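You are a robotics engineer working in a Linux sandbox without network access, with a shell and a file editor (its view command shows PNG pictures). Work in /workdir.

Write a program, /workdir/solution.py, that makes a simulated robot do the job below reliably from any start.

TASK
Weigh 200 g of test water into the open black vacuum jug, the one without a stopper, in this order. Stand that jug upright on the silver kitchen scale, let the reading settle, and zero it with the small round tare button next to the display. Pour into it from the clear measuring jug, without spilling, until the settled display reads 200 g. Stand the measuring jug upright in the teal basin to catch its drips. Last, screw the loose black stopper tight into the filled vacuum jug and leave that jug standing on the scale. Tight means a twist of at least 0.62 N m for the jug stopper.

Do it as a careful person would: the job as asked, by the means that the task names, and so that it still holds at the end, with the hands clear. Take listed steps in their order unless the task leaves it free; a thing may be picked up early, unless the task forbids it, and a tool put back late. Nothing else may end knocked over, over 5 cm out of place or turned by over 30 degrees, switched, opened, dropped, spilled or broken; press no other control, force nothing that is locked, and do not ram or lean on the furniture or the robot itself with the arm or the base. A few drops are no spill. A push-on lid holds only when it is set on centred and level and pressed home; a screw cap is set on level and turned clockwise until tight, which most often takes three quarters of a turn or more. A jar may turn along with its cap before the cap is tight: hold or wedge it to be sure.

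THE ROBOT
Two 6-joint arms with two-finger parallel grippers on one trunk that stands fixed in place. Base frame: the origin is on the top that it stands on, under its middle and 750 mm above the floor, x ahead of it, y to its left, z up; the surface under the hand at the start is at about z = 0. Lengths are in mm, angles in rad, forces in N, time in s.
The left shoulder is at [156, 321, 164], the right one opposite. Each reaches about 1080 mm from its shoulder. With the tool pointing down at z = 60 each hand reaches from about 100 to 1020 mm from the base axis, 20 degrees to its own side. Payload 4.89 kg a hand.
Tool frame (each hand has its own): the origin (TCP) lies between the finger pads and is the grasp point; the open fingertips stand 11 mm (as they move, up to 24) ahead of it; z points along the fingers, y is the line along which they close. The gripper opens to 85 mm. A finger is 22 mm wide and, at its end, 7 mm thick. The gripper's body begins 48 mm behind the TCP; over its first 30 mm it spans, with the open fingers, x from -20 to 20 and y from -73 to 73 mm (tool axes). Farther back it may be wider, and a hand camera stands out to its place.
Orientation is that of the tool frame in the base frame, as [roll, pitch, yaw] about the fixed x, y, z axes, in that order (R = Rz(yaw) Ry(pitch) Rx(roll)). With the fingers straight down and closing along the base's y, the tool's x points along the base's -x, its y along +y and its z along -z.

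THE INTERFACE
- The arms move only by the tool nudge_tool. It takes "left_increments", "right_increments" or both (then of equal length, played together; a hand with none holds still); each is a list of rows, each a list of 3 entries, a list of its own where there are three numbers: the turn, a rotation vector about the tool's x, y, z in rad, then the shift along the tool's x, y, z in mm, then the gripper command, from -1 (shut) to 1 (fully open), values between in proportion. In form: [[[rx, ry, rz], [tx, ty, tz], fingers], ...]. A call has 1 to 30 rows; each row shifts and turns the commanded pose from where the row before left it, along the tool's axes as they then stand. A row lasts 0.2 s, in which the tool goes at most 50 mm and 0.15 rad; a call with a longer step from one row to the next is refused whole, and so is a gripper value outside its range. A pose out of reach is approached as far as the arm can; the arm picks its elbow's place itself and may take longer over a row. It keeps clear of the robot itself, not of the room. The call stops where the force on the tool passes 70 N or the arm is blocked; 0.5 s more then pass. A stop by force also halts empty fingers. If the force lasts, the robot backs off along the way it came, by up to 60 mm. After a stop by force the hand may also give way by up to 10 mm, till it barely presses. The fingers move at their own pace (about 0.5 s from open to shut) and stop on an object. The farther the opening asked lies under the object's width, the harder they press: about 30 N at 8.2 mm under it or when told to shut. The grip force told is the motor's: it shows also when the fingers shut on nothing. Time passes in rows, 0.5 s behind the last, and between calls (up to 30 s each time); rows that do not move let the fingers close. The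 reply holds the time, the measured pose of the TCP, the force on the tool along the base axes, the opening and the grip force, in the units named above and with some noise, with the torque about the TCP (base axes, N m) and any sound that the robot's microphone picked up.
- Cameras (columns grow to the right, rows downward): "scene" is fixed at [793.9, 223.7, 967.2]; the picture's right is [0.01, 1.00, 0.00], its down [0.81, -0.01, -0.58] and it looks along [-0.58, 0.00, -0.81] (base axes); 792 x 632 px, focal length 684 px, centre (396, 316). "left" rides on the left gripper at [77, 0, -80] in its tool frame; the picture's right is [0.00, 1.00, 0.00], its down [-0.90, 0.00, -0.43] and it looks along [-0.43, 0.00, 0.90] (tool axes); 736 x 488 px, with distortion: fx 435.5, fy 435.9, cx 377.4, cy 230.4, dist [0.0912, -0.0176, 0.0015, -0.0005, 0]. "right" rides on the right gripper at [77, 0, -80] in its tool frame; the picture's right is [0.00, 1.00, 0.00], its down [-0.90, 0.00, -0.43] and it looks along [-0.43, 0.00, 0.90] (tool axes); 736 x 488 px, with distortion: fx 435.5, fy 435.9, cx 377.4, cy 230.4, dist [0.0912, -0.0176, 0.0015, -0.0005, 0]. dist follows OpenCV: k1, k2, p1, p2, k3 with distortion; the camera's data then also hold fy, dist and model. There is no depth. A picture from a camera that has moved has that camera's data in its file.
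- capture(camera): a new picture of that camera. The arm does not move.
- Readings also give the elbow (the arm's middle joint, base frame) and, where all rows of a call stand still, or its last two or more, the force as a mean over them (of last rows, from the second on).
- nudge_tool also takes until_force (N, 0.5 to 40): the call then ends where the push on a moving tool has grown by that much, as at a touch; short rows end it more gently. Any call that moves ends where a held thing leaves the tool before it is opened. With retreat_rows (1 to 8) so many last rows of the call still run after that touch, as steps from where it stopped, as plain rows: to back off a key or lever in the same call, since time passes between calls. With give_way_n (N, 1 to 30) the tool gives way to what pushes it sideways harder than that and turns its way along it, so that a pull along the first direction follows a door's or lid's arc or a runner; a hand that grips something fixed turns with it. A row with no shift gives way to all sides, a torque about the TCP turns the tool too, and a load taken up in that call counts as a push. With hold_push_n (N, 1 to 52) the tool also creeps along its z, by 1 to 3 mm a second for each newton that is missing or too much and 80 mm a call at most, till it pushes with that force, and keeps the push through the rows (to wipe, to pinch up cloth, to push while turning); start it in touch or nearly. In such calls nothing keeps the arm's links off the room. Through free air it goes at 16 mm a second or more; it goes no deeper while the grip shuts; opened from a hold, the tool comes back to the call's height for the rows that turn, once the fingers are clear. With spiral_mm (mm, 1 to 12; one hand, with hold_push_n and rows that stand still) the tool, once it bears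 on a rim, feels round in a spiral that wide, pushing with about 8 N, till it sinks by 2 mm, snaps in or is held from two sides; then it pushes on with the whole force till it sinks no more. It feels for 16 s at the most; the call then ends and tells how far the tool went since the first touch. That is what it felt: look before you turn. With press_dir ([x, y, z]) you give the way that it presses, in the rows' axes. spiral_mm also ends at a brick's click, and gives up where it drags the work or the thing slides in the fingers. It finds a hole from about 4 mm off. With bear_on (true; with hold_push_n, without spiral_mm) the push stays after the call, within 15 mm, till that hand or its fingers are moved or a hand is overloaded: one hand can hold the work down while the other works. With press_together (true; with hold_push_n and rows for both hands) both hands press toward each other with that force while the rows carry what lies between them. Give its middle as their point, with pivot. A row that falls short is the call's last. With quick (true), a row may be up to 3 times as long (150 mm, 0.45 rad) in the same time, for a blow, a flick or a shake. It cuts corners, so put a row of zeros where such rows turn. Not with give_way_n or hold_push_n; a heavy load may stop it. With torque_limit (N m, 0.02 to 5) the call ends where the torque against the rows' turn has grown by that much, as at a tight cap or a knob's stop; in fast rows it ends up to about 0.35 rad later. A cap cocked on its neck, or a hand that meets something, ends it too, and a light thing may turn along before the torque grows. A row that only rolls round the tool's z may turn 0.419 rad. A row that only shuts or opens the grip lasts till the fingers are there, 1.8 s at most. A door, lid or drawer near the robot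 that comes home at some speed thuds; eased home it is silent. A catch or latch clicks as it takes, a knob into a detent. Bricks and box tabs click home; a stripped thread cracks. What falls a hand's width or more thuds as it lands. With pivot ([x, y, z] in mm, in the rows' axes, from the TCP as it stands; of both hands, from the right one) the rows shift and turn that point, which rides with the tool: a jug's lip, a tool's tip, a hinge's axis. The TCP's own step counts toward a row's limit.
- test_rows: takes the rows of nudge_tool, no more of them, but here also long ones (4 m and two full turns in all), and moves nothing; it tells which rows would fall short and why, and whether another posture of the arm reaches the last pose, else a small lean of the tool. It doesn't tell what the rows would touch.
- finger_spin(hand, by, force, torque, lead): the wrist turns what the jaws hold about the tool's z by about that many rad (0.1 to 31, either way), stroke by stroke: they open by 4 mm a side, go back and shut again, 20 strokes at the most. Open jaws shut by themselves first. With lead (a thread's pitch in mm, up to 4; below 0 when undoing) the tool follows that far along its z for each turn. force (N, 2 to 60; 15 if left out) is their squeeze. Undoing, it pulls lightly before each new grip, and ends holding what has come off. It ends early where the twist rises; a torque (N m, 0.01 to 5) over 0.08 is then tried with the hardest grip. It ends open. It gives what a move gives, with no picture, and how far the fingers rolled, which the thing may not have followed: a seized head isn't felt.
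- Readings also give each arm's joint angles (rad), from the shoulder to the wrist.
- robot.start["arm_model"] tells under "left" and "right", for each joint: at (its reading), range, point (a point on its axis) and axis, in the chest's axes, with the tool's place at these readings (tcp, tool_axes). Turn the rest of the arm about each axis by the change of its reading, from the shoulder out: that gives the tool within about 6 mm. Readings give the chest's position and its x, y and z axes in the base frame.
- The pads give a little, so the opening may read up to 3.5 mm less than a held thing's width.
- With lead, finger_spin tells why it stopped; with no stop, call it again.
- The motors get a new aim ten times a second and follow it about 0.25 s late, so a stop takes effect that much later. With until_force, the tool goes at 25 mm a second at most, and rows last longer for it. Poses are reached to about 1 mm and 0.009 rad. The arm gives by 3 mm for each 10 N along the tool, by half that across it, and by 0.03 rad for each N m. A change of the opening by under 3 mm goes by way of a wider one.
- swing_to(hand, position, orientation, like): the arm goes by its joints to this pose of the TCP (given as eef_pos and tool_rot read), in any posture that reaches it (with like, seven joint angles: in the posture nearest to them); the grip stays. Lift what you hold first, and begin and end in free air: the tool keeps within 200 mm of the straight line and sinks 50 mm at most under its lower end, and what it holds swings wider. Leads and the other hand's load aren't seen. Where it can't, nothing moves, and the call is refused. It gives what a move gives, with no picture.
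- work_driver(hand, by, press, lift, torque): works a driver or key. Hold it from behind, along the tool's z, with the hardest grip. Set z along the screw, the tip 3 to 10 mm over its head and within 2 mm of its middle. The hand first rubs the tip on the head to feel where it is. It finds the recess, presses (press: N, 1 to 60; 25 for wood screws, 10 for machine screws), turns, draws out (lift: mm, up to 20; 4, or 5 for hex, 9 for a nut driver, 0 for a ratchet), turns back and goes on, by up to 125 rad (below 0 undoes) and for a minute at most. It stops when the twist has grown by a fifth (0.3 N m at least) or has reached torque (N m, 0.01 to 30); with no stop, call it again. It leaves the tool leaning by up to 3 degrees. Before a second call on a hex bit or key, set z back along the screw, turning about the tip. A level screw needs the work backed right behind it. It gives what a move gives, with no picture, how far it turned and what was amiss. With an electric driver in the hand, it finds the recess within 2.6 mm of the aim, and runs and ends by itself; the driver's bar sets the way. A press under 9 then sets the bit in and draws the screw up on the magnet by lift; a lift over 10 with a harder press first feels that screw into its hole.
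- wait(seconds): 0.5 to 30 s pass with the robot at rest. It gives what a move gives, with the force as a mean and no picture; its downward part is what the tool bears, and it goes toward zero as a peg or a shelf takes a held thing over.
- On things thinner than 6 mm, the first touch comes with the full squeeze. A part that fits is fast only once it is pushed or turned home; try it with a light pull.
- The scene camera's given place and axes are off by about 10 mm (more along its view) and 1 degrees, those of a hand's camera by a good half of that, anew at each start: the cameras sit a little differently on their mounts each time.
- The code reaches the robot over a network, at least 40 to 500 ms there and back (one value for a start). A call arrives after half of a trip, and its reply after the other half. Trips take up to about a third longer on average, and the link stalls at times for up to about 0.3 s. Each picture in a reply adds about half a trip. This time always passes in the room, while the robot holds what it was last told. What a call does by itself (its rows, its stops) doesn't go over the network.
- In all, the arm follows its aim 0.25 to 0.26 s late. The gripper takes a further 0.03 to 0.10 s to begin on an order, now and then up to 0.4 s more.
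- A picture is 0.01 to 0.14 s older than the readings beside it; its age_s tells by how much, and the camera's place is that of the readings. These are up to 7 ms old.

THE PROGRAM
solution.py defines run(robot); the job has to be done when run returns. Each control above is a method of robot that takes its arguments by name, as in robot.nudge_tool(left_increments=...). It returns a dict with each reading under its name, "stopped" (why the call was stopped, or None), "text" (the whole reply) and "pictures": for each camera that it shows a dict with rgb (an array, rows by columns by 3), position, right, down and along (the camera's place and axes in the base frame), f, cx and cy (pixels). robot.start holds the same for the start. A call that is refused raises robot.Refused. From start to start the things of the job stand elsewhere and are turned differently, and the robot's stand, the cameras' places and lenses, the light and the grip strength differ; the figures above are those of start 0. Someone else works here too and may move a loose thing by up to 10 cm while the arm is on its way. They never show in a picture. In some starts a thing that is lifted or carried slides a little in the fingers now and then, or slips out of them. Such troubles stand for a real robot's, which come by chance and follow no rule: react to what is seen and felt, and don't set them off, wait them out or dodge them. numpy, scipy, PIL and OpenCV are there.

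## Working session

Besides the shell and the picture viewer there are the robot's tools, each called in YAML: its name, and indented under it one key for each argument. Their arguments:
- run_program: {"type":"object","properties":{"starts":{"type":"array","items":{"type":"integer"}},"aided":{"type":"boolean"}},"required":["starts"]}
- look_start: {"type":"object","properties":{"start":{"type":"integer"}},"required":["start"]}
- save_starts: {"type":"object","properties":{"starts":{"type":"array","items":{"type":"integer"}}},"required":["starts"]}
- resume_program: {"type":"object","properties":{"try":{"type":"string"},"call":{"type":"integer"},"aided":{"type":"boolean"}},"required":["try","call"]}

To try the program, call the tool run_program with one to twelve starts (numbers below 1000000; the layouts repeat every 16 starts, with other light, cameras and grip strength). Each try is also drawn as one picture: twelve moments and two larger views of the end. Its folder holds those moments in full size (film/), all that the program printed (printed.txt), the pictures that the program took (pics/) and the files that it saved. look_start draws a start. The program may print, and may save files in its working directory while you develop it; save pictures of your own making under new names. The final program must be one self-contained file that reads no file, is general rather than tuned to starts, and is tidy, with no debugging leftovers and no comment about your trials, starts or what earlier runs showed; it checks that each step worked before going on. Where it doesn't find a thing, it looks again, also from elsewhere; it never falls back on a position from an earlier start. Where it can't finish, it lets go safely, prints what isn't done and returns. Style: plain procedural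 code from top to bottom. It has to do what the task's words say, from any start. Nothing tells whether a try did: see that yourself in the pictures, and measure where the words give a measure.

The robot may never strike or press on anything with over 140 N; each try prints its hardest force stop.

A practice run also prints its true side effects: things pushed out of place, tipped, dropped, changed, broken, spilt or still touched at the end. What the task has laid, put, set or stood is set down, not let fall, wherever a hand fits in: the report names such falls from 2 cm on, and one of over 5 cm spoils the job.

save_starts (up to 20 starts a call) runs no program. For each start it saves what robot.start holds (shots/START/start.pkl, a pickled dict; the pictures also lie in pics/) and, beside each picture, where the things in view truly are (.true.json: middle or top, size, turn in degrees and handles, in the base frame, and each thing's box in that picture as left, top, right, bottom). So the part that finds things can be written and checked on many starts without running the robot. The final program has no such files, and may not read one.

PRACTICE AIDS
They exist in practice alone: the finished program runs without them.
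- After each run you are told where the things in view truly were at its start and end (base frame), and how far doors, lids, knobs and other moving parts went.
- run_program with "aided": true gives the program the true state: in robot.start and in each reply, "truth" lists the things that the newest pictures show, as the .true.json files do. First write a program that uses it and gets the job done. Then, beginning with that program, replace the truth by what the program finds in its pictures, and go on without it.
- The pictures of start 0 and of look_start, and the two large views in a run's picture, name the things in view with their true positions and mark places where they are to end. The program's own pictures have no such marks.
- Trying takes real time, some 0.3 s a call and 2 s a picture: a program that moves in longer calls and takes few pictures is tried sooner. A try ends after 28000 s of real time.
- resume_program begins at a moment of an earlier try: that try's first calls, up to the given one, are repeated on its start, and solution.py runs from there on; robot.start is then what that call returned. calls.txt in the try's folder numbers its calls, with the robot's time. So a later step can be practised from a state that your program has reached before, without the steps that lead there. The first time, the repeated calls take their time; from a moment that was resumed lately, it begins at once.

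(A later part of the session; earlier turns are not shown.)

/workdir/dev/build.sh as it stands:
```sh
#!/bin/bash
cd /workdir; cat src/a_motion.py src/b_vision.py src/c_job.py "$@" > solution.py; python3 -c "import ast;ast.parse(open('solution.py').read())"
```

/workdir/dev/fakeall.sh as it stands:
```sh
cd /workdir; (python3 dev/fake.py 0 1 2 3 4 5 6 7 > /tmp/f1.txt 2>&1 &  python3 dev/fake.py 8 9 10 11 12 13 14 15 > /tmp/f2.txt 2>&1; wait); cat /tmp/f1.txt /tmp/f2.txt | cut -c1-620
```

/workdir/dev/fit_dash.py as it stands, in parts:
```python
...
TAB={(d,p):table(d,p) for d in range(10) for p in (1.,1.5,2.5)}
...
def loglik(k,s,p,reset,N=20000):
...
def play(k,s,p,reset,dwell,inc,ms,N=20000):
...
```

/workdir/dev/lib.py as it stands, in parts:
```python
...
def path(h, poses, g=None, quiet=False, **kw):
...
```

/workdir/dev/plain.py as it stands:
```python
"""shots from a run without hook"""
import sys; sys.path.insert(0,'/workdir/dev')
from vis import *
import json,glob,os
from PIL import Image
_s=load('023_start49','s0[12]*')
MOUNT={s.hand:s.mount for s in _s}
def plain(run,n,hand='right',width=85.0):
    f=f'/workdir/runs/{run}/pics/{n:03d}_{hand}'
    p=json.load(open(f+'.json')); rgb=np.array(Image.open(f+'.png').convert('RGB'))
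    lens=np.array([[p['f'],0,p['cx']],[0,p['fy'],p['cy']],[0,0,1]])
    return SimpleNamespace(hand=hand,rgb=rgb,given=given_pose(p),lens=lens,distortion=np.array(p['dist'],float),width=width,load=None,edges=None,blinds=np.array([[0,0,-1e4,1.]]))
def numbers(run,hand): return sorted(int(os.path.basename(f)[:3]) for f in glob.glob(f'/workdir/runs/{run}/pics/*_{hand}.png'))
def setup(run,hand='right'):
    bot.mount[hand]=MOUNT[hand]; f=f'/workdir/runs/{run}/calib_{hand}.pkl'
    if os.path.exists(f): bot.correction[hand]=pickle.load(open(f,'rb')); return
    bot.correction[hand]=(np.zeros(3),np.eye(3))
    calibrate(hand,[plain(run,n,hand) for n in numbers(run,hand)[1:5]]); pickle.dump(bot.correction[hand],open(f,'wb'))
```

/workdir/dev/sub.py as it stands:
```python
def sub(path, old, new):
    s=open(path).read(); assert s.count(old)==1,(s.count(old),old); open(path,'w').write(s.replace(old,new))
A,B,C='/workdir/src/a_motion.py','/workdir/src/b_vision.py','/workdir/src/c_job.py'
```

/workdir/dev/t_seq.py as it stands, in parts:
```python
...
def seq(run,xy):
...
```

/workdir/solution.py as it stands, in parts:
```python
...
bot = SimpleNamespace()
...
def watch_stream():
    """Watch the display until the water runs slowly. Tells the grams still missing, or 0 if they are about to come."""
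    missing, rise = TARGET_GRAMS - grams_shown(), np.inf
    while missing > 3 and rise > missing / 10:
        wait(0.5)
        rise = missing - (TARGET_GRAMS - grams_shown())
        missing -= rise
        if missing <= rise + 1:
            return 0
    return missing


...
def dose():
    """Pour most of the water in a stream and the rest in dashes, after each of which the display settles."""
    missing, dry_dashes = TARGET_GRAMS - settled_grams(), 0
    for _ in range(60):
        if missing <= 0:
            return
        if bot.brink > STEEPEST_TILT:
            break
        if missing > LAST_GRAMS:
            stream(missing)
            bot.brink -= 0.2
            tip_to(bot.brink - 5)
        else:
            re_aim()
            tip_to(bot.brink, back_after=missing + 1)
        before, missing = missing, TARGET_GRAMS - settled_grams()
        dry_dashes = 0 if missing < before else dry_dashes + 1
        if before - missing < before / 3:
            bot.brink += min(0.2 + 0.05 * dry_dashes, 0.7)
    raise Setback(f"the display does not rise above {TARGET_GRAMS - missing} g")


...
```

```bash
cd /workdir && python - <<'E'
import sys; sys.path.insert(0,'dev')
import fit_dash as F, numpy as np, itertools
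rng=F.rng
def dash(e,acc,d,k,s,p,mode):
    y=k*np.interp(e+rng.normal(0,s,len(e)),F.E,F.TAB[d,p])
    if mode==2: return rng.poisson(y),acc
    if mode==3: acc=rng.uniform(0,1,len(e))
    acc=(0 if mode==1 else acc)+y; n=np.floor(acc); return n,acc-n
F.dash=dash
R=sorted(((F.loglik(*a,N=6000),a) for a in itertools.product((.25,.45,.8,1.2,2.2),(.05,.15,.3,.45,.6),(1.,1.5),(0,1,2,3))),reverse=True)
for r in R[:12]: print('%.1f'%r[0],r[1])
best=[next(r for r in R if r[1][3]==m) for m in range(4)]
S={'now':(lambda m:m+1,lambda m,d:np.minimum(.2+.05*d,.7)),
   'm-1,same':(lambda m:m-1,lambda m,d:np.minimum(.2+.05*d,.7)),
   'm-1,scaled':(lambda m:m-1,lambda m,d:np.minimum((.1+.025*d)*np.minimum(m,2),.7)),
   '2m-2,scaled':(lambda m:min(2*m-2,8),lambda m,d:np.minimum((.1+.02*d)*np.minimum(m,2.5),.7)),
   '2m-2,sc2':(lambda m:min(2*m-2,8),lambda m,d:np.minimum((.08+.02*d)*np.minimum(m,3),.7)),
   '2m-2,fine':(lambda m:min(2*m-2,8),lambda m,d:np.minimum((.06+.015*d)*np.minimum(m,3.5),.7))}
for r in best:
    print('%.1f'%r[0],r[1])
    for n,s in S.items(): print('   %-12s'%n,F.play(*r[1],*s,[1,2],6000),'| from 3..7',F.play(*r[1],*s,[3,4,5,6,7],6000))
E
```

```text
-107.3 (0.8, 0.6, 1.0, 0)
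-107.4 (0.45, 0.6, 1.5, 0)
-107.7 (0.8, 0.45, 1.0, 3)
-107.8 (0.45, 0.6, 1.0, 0)
-107.9 (0.45, 0.6, 1.5, 3)
-108.1 (0.8, 0.6, 1.0, 3)
-108.3 (0.8, 0.45, 1.0, 1)
-108.6 (0.8, 0.45, 1.5, 0)
-108.7 (0.8, 0.45, 1.5, 3)
-108.9 (0.8, 0.45, 1.0, 0)
-109.1 (0.8, 0.6, 1.0, 1)
-109.5 (1.2, 0.3, 1.0, 1)
-107.3 (0.8, 0.6, 1.0, 0)
   now          exact 0.875 stuck 0.000 n 5/11 | from 3..7 exact 0.838 stuck 0.000 n 11/24
   m-1,same     exact 0.921 stuck 0.000 n 7/13 | from 3..7 exact 0.901 stuck 0.000 n 13/27
   m-1,scaled   exact 0.949 stuck 0.000 n 9/22 | from 3..7 exact 0.929 stuck 0.000 n 14/35
   2m-2,scaled  exact 0.959 stuck 0.000 n 10/26 | from 3..7 exact 0.941 stuck 0.000 n 14/37
   2m-2,sc2     exact 0.955 stuck 0.000 n 11/28 | from 3..7 exact 0.940 stuck 0.000 n 14/40
   2m-2,fine    exact 0.967 stuck 0.000 n 15/39 | from 3..7 exact 0.952 stuck 0.000 n 19/57
-108.3 (0.8, 0.45, 1.0, 1)
   now          exact 0.880 stuck 0.000 n 8/13 | from 3..7 exact 0.906 stuck 0.000 n 14/28
   m-1,same     exact 0.914 stuck 0.000 n 9/15 | from 3..7 exact 0.944 stuck 0.000 n 16/32
   m-1,scaled   exact 0.944 stuck 0.000 n 13/25 | from 3..7 exact 0.958 stuck 0.000 n 18/42
   2m-2,scaled  exact 0.950 stuck 0.000 n 15/32 | from 3..7 exact 0.966 stuck 0.000 n 18/45
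   2m-2,sc2     exact 0.949 stuck 0.000 n 16/32 | from 3..7 exact 0.963 stuck 0.000 n 19/47
   2m-2,fine    exact 0.956 stuck 0.000 n 21/42 | from 3..7 exact 0.969 stuck 0.000 n 25/64
-111.1 (0.45, 0.05, 1.0, 2)
   now          exact 0.744 stuck 0.000 n 8/13 | from 3..7 exact 0.727 stuck 0.000 n 13/26
   m-1,same     exact 0.767 stuck 0.000 n 8/14 | from 3..7 exact 0.756 stuck 0.000 n 14/27
   m-1,scaled   exact 0.806 stuck 0.000 n 12/23 | from 3..7 exact 0.775 stuck 0.000 n 15/34
   2m-2,scaled  exact 0.814 stuck 0.000 n 13/28 | from 3..7 exact 0.802 stuck 0.000 n 15/39
   2m-2,sc2     exact 0.818 stuck 0.000 n 14/30 | from 3..7 exact 0.798 stuck 0.000 n 15/40
   2m-2,fine    exact 0.827 stuck 0.000 n 18/40 | from 3..7 exact 0.829 stuck 0.000 n 20/58
-107.7 (0.8, 0.45, 1.0, 3)
   now          exact 0.914 stuck 0.000 n 6/12 | from 3..7 exact 0.908 stuck 0.000 n 12/25
   m-1,same     exact 0.939 stuck 0.000 n 7/13 | from 3..7 exact 0.944 stuck 0.000 n 13/27
   m-1,scaled   exact 0.970 stuck 0.000 n 10/22 | from 3..7 exact 0.965 stuck 0.000 n 15/37
   2m-2,scaled  exact 0.975 stuck 0.000 n 11/27 | from 3..7 exact 0.975 stuck 0.000 n 14/39
   2m-2,sc2     exact 0.977 stuck 0.000 n 12/29 | from 3..7 exact 0.974 stuck 0.000 n 15/41
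   2m-2,fine    exact 0.980 stuck 0.000 n 16/40 | from 3..7 exact 0.982 stuck 0.000 n 19/58
```

```bash
cd /workdir && python - <<'E'
exec(open('dev/sub.py').read())
sub(C,'''        if missing <= rise + 1:''','''        if missing <= 2 * rise + 1:''')
sub(C,'''    for _ in range(60):
        if missing <= 0:''','''    for _ in range(100):
        if missing <= 0:''')
sub(C,'''back_after=missing + 1)''','''back_after=min(2 * missing - 2, 8))''')
sub(C,'''            bot.brink += min(0.2 + 0.05 * dry_dashes, 0.7)''','''            bot.brink += min((0.1 + 0.02 * dry_dashes) * min(missing, 2.5), 0.7)''')
sub(C,'''"""Pour most of the water in a stream and the rest in dashes, after each of which the display settles."""''','''"""Pour most of the water in a stream and the rest in ever shorter dashes, letting the display settle after each."""''')
E
bash dev/fakeall.sh | cut -c1-260; bash dev/build.sh; python dev/unused.py; awk 'length>120' solution.py; cp solution.py dev/solution_032.py
```

```text
== 0 7s zero_scale 41 21 | The job is done. | 256 445s end TIGHT {}
== 1 8s tt<find 12 -59 | tt<find 12 -92 | zero_scale 57 18 | rest<insert_stopper 5 23 | The job is done. | 261 446s end TIGHT {('stand_jug_on_scale', 'l', 'jug'): (9, 0)}
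== 2 7s zero_scale 60 14 | The job is done. | 272 470s end TIGHT {('zero_scale', 'l', 'jug'): (10, 20), ('pour', 'r', 'stack'): (10, 0)}
== 3 9s tt<stand_jug_on_scale 8 12 | travel<rest<stand_jug_on_scale 8 11 | zero_scale 60 7 | The job is done. | 283 495s end TIGHT {('survey', 'l', 'jug'): (12, 0), ('stand_jug_on_scale', 'r', 'stack'): (6, 0), ('zero_scale', 'l', 'jug'): (7, 20), ('pour', 'r'
== 4 7s zero_scale 41 16 | rest<insert_stopper 5 21 | The job is done. | 258 455s end TIGHT {('survey', 'l', 'jug'): (6, 0), ('zero_scale', 'l', 'jug'): (11, 20)}
== 5 8s tt<find 12 -38 | tt<find 12 -76 | zero_scale 59 18 | The job is done. | 260 470s end TIGHT {('stand_jug_on_scale', 'l', 'jug'): (9, 0)}
== 6 7s zero_scale 60 14 | The job is done. | 258 456s end TIGHT {}
== 7 10s plan_jug_move<stand_jug_on_scale 61 20 | zero_scale 60 14 | The job is done. | 272 473s end TIGHT {('zero_scale', 'l', 'jug'): (11, 20)}
== 8 8s SWING [ 63. 796. 569.] | SWING [-83. 545. 662.] | SWING [ -9. 270. 683.] | SWING [243. 126. 633.] | SWING [540. 200. 520.] | zero_scale 60 10 | The job is done. | 288 492s end TIGHT {('zero_scale', 'l', 'jug'): (4, 20)}
== 9 6s zero_scale 41 21 | The job is done. | 258 455s end TIGHT {}
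== 10 7s zero_scale 44 18 | The job is done. | 253 442s end TIGHT {}
== 11 10s tt<find 12 -13 | tt<find 12 -81 | travel<rest<stand_jug_on_scale 8 15 | zero_scale 60 7 | The job is done. | 281 494s end TIGHT {('stand_jug_on_scale', 'r', 'stack'): (7, 0), ('zero_scale', 'l', 'jug'): (7, 20), ('pour', 'r', 'stack'): (9, 0)}
== 12 8s zero_scale 57 18 | rest<insert_stopper 5 28 | tt<find 14 14 | The job is done. | 262 461s end TIGHT {}
== 13 9s tt<find 12 13 | zero_scale 60 12 | travel<pour 14 15 | The job is done. | 292 501s end TIGHT {('survey', 'r', 'stack'): (11, 0), ('zero_scale', 'l', 'jug'): (4, 20), ('pour', 'r', 'stack'): (8, 0)}
== 14 7s tt<find 12 1 | zero_scale 60 12 | rest<zero_scale 5 12 | travel<zero_scale 14 12 | travel<face_display<zero_scale 14 14 | The job is done. | 273 480s end TIGHT {('zero_scale', 'l', 'jug'): (4, 20), ('pour', 'r', 'stack'): (9, 0)}
== 15 9s zero_scale 60 14 | rest<insert_stopper 5 17 | tt<find 14 5 | tt<find 14 9 | travel<take_stopper<insert_stopper 14 13 | The job is done. | 265 461s end TIGHT {('insert_stopper', 'r', 'mast'): (10, 24)}
unused globals ['run']
bot attrs ['Refused', 'aim', 'arms', 'aslant', 'brink', 'chest', 'corner', 'correction', 'load', 'mount', 'opening', 'places', 'reply', 'robot', 'screwed', 'start', 'tare_pressed', 'tilt', 'towards']
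```

```bash
cd /workdir; ls; wc -l solution.py; cmp solution.py dev/solution_032.py && echo same
```

```text
dev
pics
runs
shots
solution.py
src
start0
1747 solution.py
same
```

run_program:
  starts: [128,126,129,132,133,136]

```text
start 128: the program ran to its end; ended at 950 s after 584 calls; force stops 0; side effects: none; picture: runs/032_start128/film.png
truly, at the start (base frame, mm): vacuum jug middle [346.0, 396.0, 100.0], turned -179.0 degrees; kitchen scale pan top [258.0, 177.0, 18.0], turned -90.0 degrees; kitchen scale tare button middle [173.0, 125.0, 19.0], slid to -0.0 (shut 0.0, open 2.0); measuring jug middle [420.0, -88.0, 73.0], turned -90.0 degrees; basin top [460.0, 157.0, 4.0], turned -90.0 degrees; tester head middle [537.0, 580.0, 394.0], slid to 0.0 (shut 0.0, open 107.0); plastic basin middle [460.0, 157.0, 28.0], turned -90.0 degrees; jug base middle [240.0, -123.0, 90.0], turned 78.0 degrees; pressure screw middle [240.0, -123.0, 81.0], turned to -0.0 degrees (shut 0.0, open 180.0); yellow test button middle [414.0, 770.0, 95.0], slid to -0.0 (shut 0.0, open 4.0); jug stopper middle [250.0, 17.0, 16.0], turned -90.0 degrees; jug base middle [240.0, -123.0, 66.0], turned -88.0 degrees; kitchen scale middle [240.0, 177.0, 9.0], turned -90.0 degrees; jug base middle [240.0, -123.0, 42.0], turned -9.0 degrees
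truly, at the end (base frame, mm): vacuum jug middle [279.0, 183.0, 118.0], turned 180.0 degrees; kitchen scale tare button middle [173.0, 125.0, 19.0], slid to -0.0 (shut 0.0, open 2.0); measuring jug middle [459.0, 151.0, 77.0], turned -90.0 degrees; jug stopper middle [261.0, 183.0, 219.0], turned -28.0 degrees; kitchen scale middle [240.0, 177.0, 9.0], turned -90.0 degrees; red main switch middle [579.0, -402.0, 81.0], turned to 90.0 degrees (shut 0.0, open 90.0)
truly, parts that move: kitchen scale tare button slides from 0 (shut) to 2 (open) mm: -0 at the start, -0 to 1.4 on the way, -0 at the end; tester head slides from 0 (shut) to 107 (open) mm: 0 at the start, 0 to 0 on the way, 0 at the end; pressure screw turns from 0 (shut) to 180 (open) degrees: -0 at the start, -0 to -0 on the way, -0 at the end; yellow test button slides from 0 (shut) to 4 (open) mm: -0 at the start, -0 to -0 on the way, -0 at the end; red main switch turns from 0 (shut) to 90 (open) degrees: 90 at the start, 90 to 90 on the way, 90 at the end; limit switch plunger slides from 0 (shut) to 8 (open) mm: -0 at the start, -0 to -0 on the way, -0 at the end
The job is done.

start 126: the program ran to its end; ended at 775 s after 485 calls; force stops 0; side effects: none; picture: runs/032_start126/film.png
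truly, at the start (base frame, mm): vacuum jug middle [375.0, 176.0, 100.0], turned 152.0 degrees; kitchen scale pan top [230.0, -50.0, 18.0], turned -90.0 degrees; kitchen scale tare button middle [145.0, -102.0, 19.0], slid to -0.0 (shut 0.0, open 2.0); measuring jug middle [392.0, -315.0, 73.0], turned -90.0 degrees; basin top [432.0, -70.0, 4.0], turned -90.0 degrees; red main switch middle [579.0, -502.0, 81.0], turned to 90.0 degrees (shut 0.0, open 90.0); rubber stamp middle [572.0, -390.0, 39.0], turned -90.0 degrees; ink pad middle [572.0, -280.0, 8.0], turned -90.0 degrees; limit switch plunger middle [600.0, 425.0, 265.0], slid to -0.0 (shut 0.0, open 8.0)
truly, at the end (base frame, mm): vacuum jug middle [253.0, -44.0, 118.0], turned -180.0 degrees; kitchen scale tare button middle [145.0, -102.0, 19.0], slid to -0.0 (shut 0.0, open 2.0); measuring jug middle [431.0, -71.0, 77.0], turned -90.0 degrees; basin top [432.0, -70.0, 4.0], turned -90.0 degrees; jug stopper middle [234.0, -44.0, 219.0], turned -22.0 degrees; kitchen scale middle [212.0, -50.0, 9.0], turned -90.0 degrees
truly, parts that move: kitchen scale tare button slides from 0 (shut) to 2 (open) mm: -0 at the start, -0 to 1.6 on the way, -0 at the end; red main switch turns from 0 (shut) to 90 (open) degrees: 90 at the start, 90 to 90 on the way, 90 at the end; limit switch plunger slides from 0 (shut) to 8 (open) mm: -0 at the start, -0 to -0 on the way, -0 at the end; pressure screw turns from 0 (shut) to 180 (open) degrees: -0 at the start, -0 to -0 on the way, -0 at the end; tester head slides from 0 (shut) to 107 (open) mm: 0 at the start, 0 to 0 on the way, 0 at the end; green start button slides from 0 (shut) to 4 (open) mm: -0 at the start, -0 to -0 on the way, -0 at the end
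The job is done.

start 129: the program ran to its end; ended at 1040 s after 585 calls; force stops 0; side effects: none; picture: runs/032_start129/film.png
truly, at the start (base frame, mm): vacuum jug middle [245.0, 401.0, 100.0], turned -83.0 degrees; kitchen scale pan top [194.0, 200.0, 18.0], turned -90.0 degrees; kitchen scale tare button middle [109.0, 148.0, 19.0], slid to -0.0 (shut 0.0, open 2.0); measuring jug middle [356.0, -65.0, 73.0], turned -90.0 degrees; basin top [396.0, 180.0, 4.0], turned -90.0 degrees; limit switch plunger middle [600.0, 675.0, 265.0], slid to -0.0 (shut 0.0, open 8.0); ink pad middle [536.0, -30.0, 8.0], turned -90.0 degrees; rubber stamp middle [536.0, -140.0, 39.0], turned -90.0 degrees; batch card middle [536.0, 130.0, 0.0], turned -87.0 degrees; red main switch middle [579.0, -252.0, 81.0], turned to 90.0 degrees (shut 0.0, open 90.0); plastic basin middle [396.0, 180.0, 28.0], turned -90.0 degrees
truly, at the end (base frame, mm): vacuum jug middle [214.0, 207.0, 118.0], turned 178.0 degrees; kitchen scale tare button middle [109.0, 148.0, 19.0], slid to -0.0 (shut 0.0, open 2.0); measuring jug middle [398.0, 176.0, 77.0], turned -89.0 degrees; basin top [396.0, 180.0, 4.0], turned -90.0 degrees; jug stopper middle [196.0, 207.0, 219.0], turned -25.0 degrees; red main switch middle [579.0, -252.0, 81.0], turned to 90.0 degrees (shut 0.0, open 90.0); green start button middle [579.0, -308.0, 75.0], slid to -0.0 (shut 0.0, open 4.0); red stop button middle [579.0, -352.0, 75.0], slid to -0.0 (shut 0.0, open 4.0); kitchen scale middle [176.0, 200.0, 9.0], turned -90.0 degrees; belt speed dial middle [579.0, -408.0, 81.0], turned to 0.0 degrees (shut 0.0, open 90.0)
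truly, parts that move: kitchen scale tare button slides from 0 (shut) to 2 (open) mm: -0 at the start, -0 to 1.5 on the way, -0 at the end; limit switch plunger slides from 0 (shut) to 8 (open) mm: -0 at the start, -0 to -0 on the way, -0 at the end; red main switch turns from 0 (shut) to 90 (open) degrees: 90 at the start, 90 to 90 on the way, 90 at the end; green start button slides from 0 (shut) to 4 (open) mm: -0 at the start, -0 to -0 on the way, -0 at the end; red stop button slides from 0 (shut) to 4 (open) mm: -0 at the start, -0 to -0 on the way, -0 at the end; belt speed dial turns from 0 (shut) to 90 (open) degrees: 0 at the start, 0 to 0 on the way, 0 at the end; pressure screw turns from 0 (shut) to 180 (open) degrees: -0 at the start, -0 to -0 on the way, -0 at the end; spray bottle trigger turns from 0 (shut) to 20 (open) degrees: -0 at the start, -0 to -0 on the way, -0 at the end
The job is done.

start 132: the program ran to its end; ended at 768 s after 454 calls; force stops 0; side effects: none; picture: runs/032_start132/film.png
truly, at the start (base frame, mm): vacuum jug middle [308.0, 449.0, 100.0], turned -20.0 degrees; kitchen scale pan top [201.0, 200.0, 18.0], turned -90.0 degrees; kitchen scale tare button middle [116.0, 148.0, 19.0], slid to -0.0 (shut 0.0, open 2.0); measuring jug middle [362.0, -134.0, 73.0], turned -105.0 degrees; basin top [403.0, 180.0, 4.0], turned -90.0 degrees; tester head middle [537.0, 730.0, 394.0], slid to 0.0 (shut 0.0, open 107.0); limit switch plunger middle [600.0, 675.0, 265.0], slid to -0.0 (shut 0.0, open 8.0); yellow test button middle [414.0, 920.0, 95.0], slid to -0.0 (shut 0.0, open 4.0)
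truly, at the end (base frame, mm): vacuum jug middle [221.0, 206.0, 118.0], turned 180.0 degrees; kitchen scale tare button middle [116.0, 148.0, 19.0], slid to -0.0 (shut 0.0, open 2.0); measuring jug middle [400.0, 177.0, 77.0], turned -91.0 degrees; basin top [403.0, 180.0, 4.0], turned -90.0 degrees; jug stopper middle [203.0, 206.0, 219.0], turned -28.0 degrees; red main switch middle [579.0, -252.0, 81.0], turned to 90.0 degrees (shut 0.0, open 90.0); green start button middle [579.0, -308.0, 75.0], slid to -0.0 (shut 0.0, open 4.0); red stop button middle [579.0, -352.0, 75.0], slid to -0.0 (shut 0.0, open 4.0); kitchen scale middle [183.0, 200.0, 9.0], turned -90.0 degrees; belt speed dial middle [579.0, -408.0, 81.0], turned to 0.0 degrees (shut 0.0, open 90.0)
truly, parts that move: kitchen scale tare button slides from 0 (shut) to 2 (open) mm: -0 at the start, -0 to 1.6 on the way, -0 at the end; tester head slides from 0 (shut) to 107 (open) mm: 0 at the start, 0 to 0 on the way, 0 at the end; limit switch plunger slides from 0 (shut) to 8 (open) mm: -0 at the start, -0 to -0 on the way, -0 at the end; yellow test button slides from 0 (shut) to 4 (open) mm: -0 at the start, -0 to -0 on the way, -0 at the end; red main switch turns from 0 (shut) to 90 (open) degrees: 90 at the start, 90 to 90 on the way, 90 at the end; green start button slides from 0 (shut) to 4 (open) mm: -0 at the start, -0 to -0 on the way, -0 at the end; red stop button slides from 0 (shut) to 4 (open) mm: -0 at the start, -0 to -0 on the way, -0 at the end; belt speed dial turns from 0 (shut) to 90 (open) degrees: 0 at the start, 0 to 0 on the way, 0 at the end
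The job is done.

start 133: the program ran to its end; ended at 737 s after 491 calls; force stops 0; side effects: none; picture: runs/032_start133/film.png
truly, at the start (base frame, mm): vacuum jug middle [247.0, 326.0, 100.0], turned 39.0 degrees; kitchen scale pan top [258.0, 69.0, 18.0], turned -90.0 degrees; kitchen scale tare button middle [173.0, 17.0, 19.0], slid to -0.0 (shut 0.0, open 2.0); measuring jug middle [424.0, -180.0, 73.0], turned 111.0 degrees; basin top [460.0, 49.0, 4.0], turned -90.0 degrees; tester head middle [537.0, 530.0, 394.0], slid to 0.0 (shut 0.0, open 107.0); red main switch middle [579.0, -452.0, 81.0], turned to 90.0 degrees (shut 0.0, open 90.0); rubber stamp middle [600.0, -271.0, 39.0], turned -90.0 degrees; green start button middle [579.0, -508.0, 75.0], slid to -0.0 (shut 0.0, open 4.0); jug base middle [240.0, -231.0, 90.0], turned 78.0 degrees; pressure screw middle [240.0, -231.0, 81.0], turned to -0.0 degrees (shut 0.0, open 180.0); ink pad middle [600.0, -161.0, 8.0], turned -90.0 degrees
truly, at the end (base frame, mm): vacuum jug middle [281.0, 74.0, 118.0], turned -179.0 degrees; kitchen scale tare button middle [173.0, 17.0, 19.0], slid to -0.0 (shut 0.0, open 2.0); measuring jug middle [460.0, 37.0, 77.0], turned -90.0 degrees; basin top [460.0, 49.0, 4.0], turned -90.0 degrees; jug stopper middle [262.0, 74.0, 219.0], turned -25.0 degrees; kitchen scale middle [240.0, 69.0, 9.0], turned -90.0 degrees
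truly, parts that move: kitchen scale tare button slides from 0 (shut) to 2 (open) mm: -0 at the start, -0 to 1.5 on the way, -0 at the end; tester head slides from 0 (shut) to 107 (open) mm: 0 at the start, 0 to 0 on the way, 0 at the end; red main switch turns from 0 (shut) to 90 (open) degrees: 90 at the start, 90 to 90 on the way, 90 at the end; green start button slides from 0 (shut) to 4 (open) mm: -0 at the start, -0 to -0 on the way, -0 at the end; pressure screw turns from 0 (shut) to 180 (open) degrees: -0 at the start, -0 to -0 on the way, -0 at the end
The job is done.

start 136: the program ran to its end; ended at 733 s after 470 calls; force stops 0; side effects: none; picture: runs/032_start136/film.png
truly, at the start (base frame, mm): vacuum jug middle [284.0, 341.0, 100.0], turned 107.0 degrees; kitchen scale pan top [218.0, 50.0, 18.0], turned -90.0 degrees; kitchen scale tare button middle [133.0, -2.0, 19.0], slid to -0.0 (shut 0.0, open 2.0); measuring jug middle [380.0, -215.0, 73.0], turned -90.0 degrees; basin top [420.0, 30.0, 4.0], turned -90.0 degrees; tester head middle [537.0, 580.0, 394.0], slid to 0.0 (shut 0.0, open 107.0); limit switch plunger middle [600.0, 526.0, 265.0], slid to -0.0 (shut 0.0, open 8.0); red main switch middle [579.0, -402.0, 81.0], turned to 90.0 degrees (shut 0.0, open 90.0); green start button middle [579.0, -458.0, 75.0], slid to -0.0 (shut 0.0, open 4.0); rubber stamp middle [560.0, -290.0, 39.0], turned -90.0 degrees; red stop button middle [579.0, -502.0, 75.0], slid to -0.0 (shut 0.0, open 4.0); ink pad middle [560.0, -180.0, 8.0], turned -90.0 degrees
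truly, at the end (base frame, mm): vacuum jug middle [242.0, 54.0, 118.0], turned -180.0 degrees; kitchen scale tare button middle [133.0, -2.0, 19.0], slid to -0.0 (shut 0.0, open 2.0); measuring jug middle [419.0, 25.0, 77.0], turned -91.0 degrees; basin top [420.0, 30.0, 4.0], turned -90.0 degrees; jug stopper middle [223.0, 54.0, 219.0], turned -24.0 degrees; kitchen scale middle [200.0, 50.0, 9.0], turned -90.0 degrees; red main switch middle [579.0, -402.0, 81.0], turned to 90.0 degrees (shut 0.0, open 90.0); rubber stamp middle [560.0, -290.0, 39.0], turned -90.0 degrees
truly, parts that move: kitchen scale tare button slides from 0 (shut) to 2 (open) mm: -0 at the start, -0 to 1.6 on the way, -0 at the end; tester head slides from 0 (shut) to 107 (open) mm: 0 at the start, 0 to 0 on the way, 0 at the end; limit switch plunger slides from 0 (shut) to 8 (open) mm: -0 at the start, -0 to -0 on the way, -0 at the end; red main switch turns from 0 (shut) to 90 (open) degrees: 90 at the start, 90 to 90 on the way, 90 at the end; green start button slides from 0 (shut) to 4 (open) mm: -0 at the start, -0 to -0 on the way, -0 at the end; red stop button slides from 0 (shut) to 4 (open) mm: -0 at the start, -0 to -0 on the way, -0 at the end; pressure screw turns from 0 (shut) to 180 (open) degrees: -0 at the start, -0 to -0 on the way, -0 at the end; yellow test button slides from 0 (shut) to 4 (open) mm: -0 at the start, -0 to -0 on the way, -0 at the end
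The job is done.
```

```bash
cd /workdir; cat dev/t_seq.py; for s in 128 126 129 132 133 136; do echo == $s; ls runs/032_start$s | head; cat runs/032_start$s/printed.txt; done
```

```text
from plain import *
import re
BUT={112:(173,125),114:(173,-32),115:(107,-2),119:(173,-25),123:(109,-2),125:(124,-52)}
def seq(run,xy):
    setup(run,'left'); bot.places={'scale':np.array([*xy,0,0.])}
    calls=[l.split() for l in open(f'/workdir/runs/{run}/calls.txt')]
    caps=[c for c in calls if c[3]=='capture']
    pics=sorted((n,h) for h in('left','right') for n in numbers(run,h) if n)
    out=[]; tprev=0
    for (n,h),c in zip(pics,caps):
        if h!='left' or float(c[1])<170: continue
        g=read_display(plain(run,n,'left'))
        if g is None: continue
        k=int(c[0]); mv=[float(calls[j][1])-float(calls[j-1][1]) for j in range(tprev,k) if calls[j][3]=='nudge_tool']; tprev=k
        out.append((' | %.0fs m%.1f: '%(float(c[1]),sum(mv)) if mv else ' ')+str(g))
    return ''.join(out)
if __name__=='__main__':
    for k in sys.argv[1:]: print(k,seq(f'026_start{k}',BUT[int(k)]),'\n',flush=True)
== 128
calls.txt
film
film.png
pics
printed.txt
solution.py
The job is done.
== 126
calls.txt
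film
film.png
pics
printed.txt
solution.py
The job is done.
== 129
calls.txt
film
film.png
pics
printed.txt
solution.py
The job is done.
== 132
calls.txt
film
film.png
pics
printed.txt
solution.py
The job is done.
== 133
calls.txt
film
film.png
pics
printed.txt
solution.py
The job is done.
== 136
calls.txt
film
film.png
pics
printed.txt
solution.py
The job is done.
```

View /workdir/runs/032_start128/film.png

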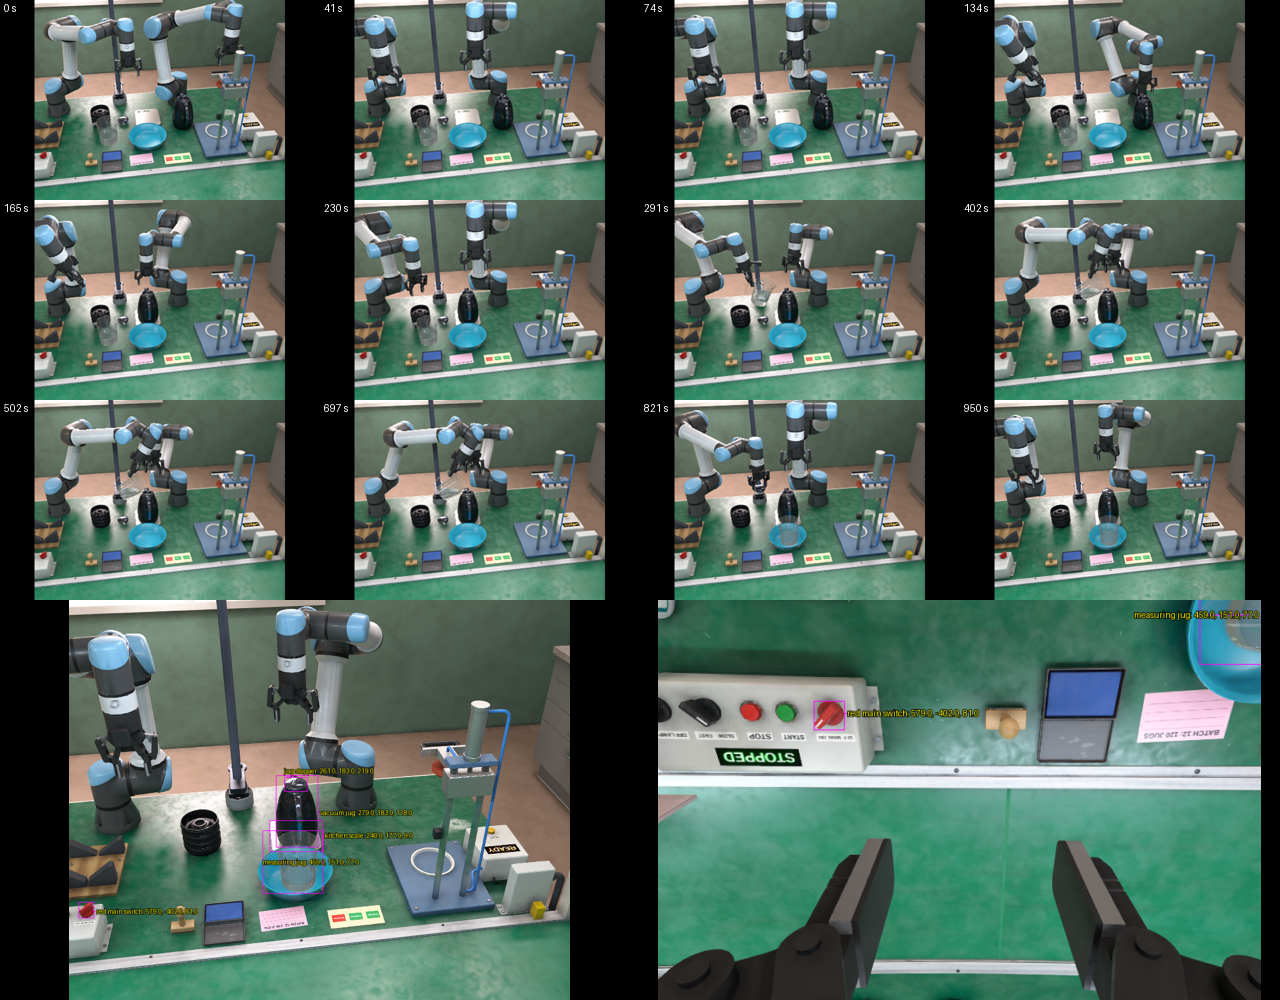

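```bash
cd /workdir/dev; cat > t_seq2.py <<'E'
from t_seq import *
B={128:(173,125),126:(145,-102),129:(109,148),132:(116,148),133:(173,17),136:(133,-2)}
for k,xy in B.items(): print(k,seq(f'032_start{k}',xy),'\n',flush=True)
E
timeout 550 python3 t_seq2.py; tail -25 ../runs/032_start128/calls.txt
```

```text
128  | 176s m-827.2: 464 464 464 464 | 191s m8.2: 464 | 209s m12.0: 0 0 0 0 | 236s m15.9: 0 0 0 0 | 283s m26.3: 0 0 | 298s m6.8: 0 0 0 | 306s m3.6: 0 0 | 311s m3.3: 0 0 | 317s m3.9: 2 9 | 322s m3.4: 31 47 57 | 330s m3.7: 84 101 110 | 337s m3.8: 136 150 160 165 169 171 | 347s m2.7: 174 182 187 190 192 193 195 | 358s m2.2: 191 191 191 | 368s m5.1: 191 191 | 372s m2.2: 191 192 193 194 194 | 380s m2.3: 194 194 194 | 391s m6.6: 195 195 195 | 402s m7.3: 196 196 196 | 413s m6.8: 197 197 197 | 423s m6.2: 197 197 197 | 434s m7.2: 197 197 197 | 445s m7.0: 197 197 197 | 455s m5.6: 197 197 197 | 464s m5.5: 197 197 197 | 475s m6.1: 197 197 197 | 485s m6.4: 198 198 198 | 495s m5.8: 198 198 198 | 505s m6.0: 198 198 198 | 513s m4.5: 198 198 198 | 522s m4.8: 198 198 198 | 531s m4.5: 198 198 198 | 546s m11.5: 198 198 198 | 561s m10.7: 198 198 198 | 577s m11.9: 198 198 198 | 594s m12.6: 198 198 198 | 610s m12.6: 198 198 198 | 628s m13.7: 198 198 198 | 646s m13.8: 198 198 198 | 661s m11.3: 198 198 198 | 678s m12.7: 198 198 198 | 695s m13.5: 198 198 198 | 714s m15.0: 200 200 200 | 725s m6.7: 200 200 200 

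126  | 188s m-641.0: 464 464 464 464 | 208s m12.2: 464 | 235s m17.1: 0 0 0 0 | 301s m44.0: 0 0 0 0 | 346s m24.9: 0 0 | 360s m6.0: 0 0 0 | 368s m3.6: 0 0 | 374s m3.8: 0 0 | 380s m4.0: 3 10 | 386s m3.5: 36 53 63 | 394s m3.9: 89 106 116 122 | 403s m3.8: 139 151 160 166 170 173 174 | 416s m2.8: 177 180 182 184 185 | 426s m2.9: 183 184 | 431s m2.8: 187 191 | 435s m2.2: 192 192 192 | 445s m5.4: 192 192 | 449s m2.6: 193 195 | 454s m2.4: 198 198 198 | 464s m5.8: 198 198 198 | 474s m5.8: 198 198 198 | 485s m6.2: 198 198 198 | 495s m6.1: 199 199 199 | 505s m5.9: 199 199 199 | 515s m5.5: 199 199 199 | 526s m6.5: 200 200 200 | 537s m7.0: 200 200 200 

129  | 205s m-900.4: 464 464 464 464 | 224s m9.0: 464 | 247s m13.9: 0 0 0 0 | 280s m18.3: 0 0 0 0 | 337s m28.8: 0 0 | 353s m6.6: 0 0 0 | 362s m3.9: 0 0 | 370s m4.2: 0 0 | 376s m3.7: 0 6 | 384s m3.9: 30 48 57 | 393s m4.0: 81 95 104 | 402s m3.8: 132 147 153 159 162 | 415s m3.6: 167 175 180 183 184 | 428s m3.2: 183 184 | 434s m3.1: 187 189 190 | 442s m2.9: 191 193 194 195 195 | 453s m2.7: 196 196 196 | 466s m6.7: 196 196 196 | 479s m7.1: 196 196 196 | 492s m7.3: 196 196 196 | 506s m7.3: 196 196 196 | 519s m7.6: 196 196 196 | 533s m8.0: 197 197 197 | 545s m6.4: 198 198 198 | 557s m5.8: 198 198 198 | 568s m5.9: 198 198 198 | 580s m6.1: 198 198 198 | 593s m6.1: 198 198 198 | 605s m6.4: 198 198 198 | 617s m6.7: 199 199 199 | 630s m6.8: 199 199 199 | 642s m6.2: 199 199 199 | 654s m6.2: 199 199 199 | 666s m6.0: 199 199 199 | 679s m6.7: 199 199 199 | 690s m5.7: 199 199 199 | 701s m4.5: 199 199 199 | 712s m5.4: 199 199 199 | 723s m4.9: 199 199 199 | 734s m5.3: 199 199 199 | 746s m5.5: 199 199 199 | 757s m5.8: 200 200 200 | 770s m7.6: 200 200 200 | 1037s m193.7: 234 

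132  | 201s m-624.4: 464 464 464 464 | 217s m8.2: 464 | 241s m14.4: 0 0 0 0 | 272s m17.1: 0 0 0 0 | 322s m26.1: 0 0 | 338s m7.3: 0 0 0 | 347s m3.5: 0 0 | 353s m3.9: 0 0 | 359s m3.6: 6 15 | 366s m3.6: 40 53 | 372s m3.7: 87 107 117 124 | 382s m3.7: 143 153 159 164 167 | 392s m2.7: 173 182 | 396s m2.4: 181 181 181 | 407s m5.4: 182 186 190 193 | 415s m2.5: 194 194 194 | 427s m6.9: 194 194 194 | 438s m6.9: 196 196 196 | 450s m6.9: 196 196 196 | 462s m7.2: 198 198 198 | 473s m6.2: 199 199 199 | 484s m5.8: 199 199 199 | 494s m5.6: 199 199 199 | 505s m5.8: 200 200 200 | 516s m7.0: 200 200 200 | 766s m187.1: 234 

133  | 172s m-608.6: 464 | 184s m9.6: 464 464 464 464 | 200s m10.2: 464 | 222s m14.6: 0 0 0 0 | 247s m15.1: 0 0 0 0 | 305s m36.7: 0 0 | 317s m5.6: 0 0 0 | 324s m3.6: 0 0 | 330s m3.4: 0 0 | 334s m3.1: 0 8 | 340s m3.7: 26 39 | 345s m3.8: 72 86 96 | 351s m3.1: 125 141 151 157 161 164 | 361s m2.6: 170 175 178 180 | 368s m2.3: 184 188 191 194 | 374s m2.1: 192 192 192 | 383s m5.6: 192 192 | 387s m2.4: 192 193 194 195 195 | 395s m2.1: 196 196 196 | 405s m6.3: 196 196 196 | 415s m6.8: 196 196 196 | 426s m7.3: 196 196 196 | 435s m5.5: 196 196 196 | 444s m5.2: 196 196 196 | 453s m5.8: 196 196 196 | 463s m6.3: 196 196 196 | 473s m6.4: 196 196 196 | 483s m6.5: 196 196 196 | 493s m6.9: 200 200 200 | 504s m6.8: 200 200 200 

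136  | 190s m-594.2: 464 464 464 464 | 211s m12.1: 464 | 241s m19.2: 0 0 0 0 | 307s m45.6: 0 0 0 0 | 356s m26.2: 0 0 | 367s m5.2: 0 0 0 | 375s m3.1: 0 0 | 380s m3.5: 0 0 | 386s m3.3: 9 20 | 391s m3.6: 49 65 74 | 398s m3.7: 104 121 132 139 143 | 408s m3.2: 154 165 172 177 180 183 185 186 | 423s m2.9: 189 190 | 427s m2.5: 185 186 | 432s m2.4: 189 190 | 437s m2.7: 193 196 | 441s m2.3: 199 199 199 | 450s m5.2: 199 199 199 | 460s m5.4: 199 199 199 | 469s m5.6: 199 199 199 | 479s m5.4: 199 199 199 | 488s m5.3: 200 200 200 | 499s m6.7: 200 200 200 | 730s m177.3: 234 

560 902.3 s nudge_tool
561 903.4 s nudge_tool
562 910.0 s nudge_tool
563 911.6 s nudge_tool
564 912.8 s wait
565 913.7 s nudge_tool
566 914.9 s wait
567 916.2 s nudge_tool
568 918.9 s nudge_tool
569 921.5 s nudge_tool
570 924.2 s nudge_tool
571 926.7 s nudge_tool
572 928.7 s nudge_tool
573 929.5 s nudge_tool
574 931.2 s nudge_tool
575 932.3 s nudge_tool
576 933.8 s nudge_tool
577 935.5 s nudge_tool
578 936.8 s nudge_tool
579 937.0 s test_rows
580 943.7 s nudge_tool
581 946.6 s nudge_tool
582 948.0 s wait
583 948.1 s capture
584 950.2 s nudge_tool
```

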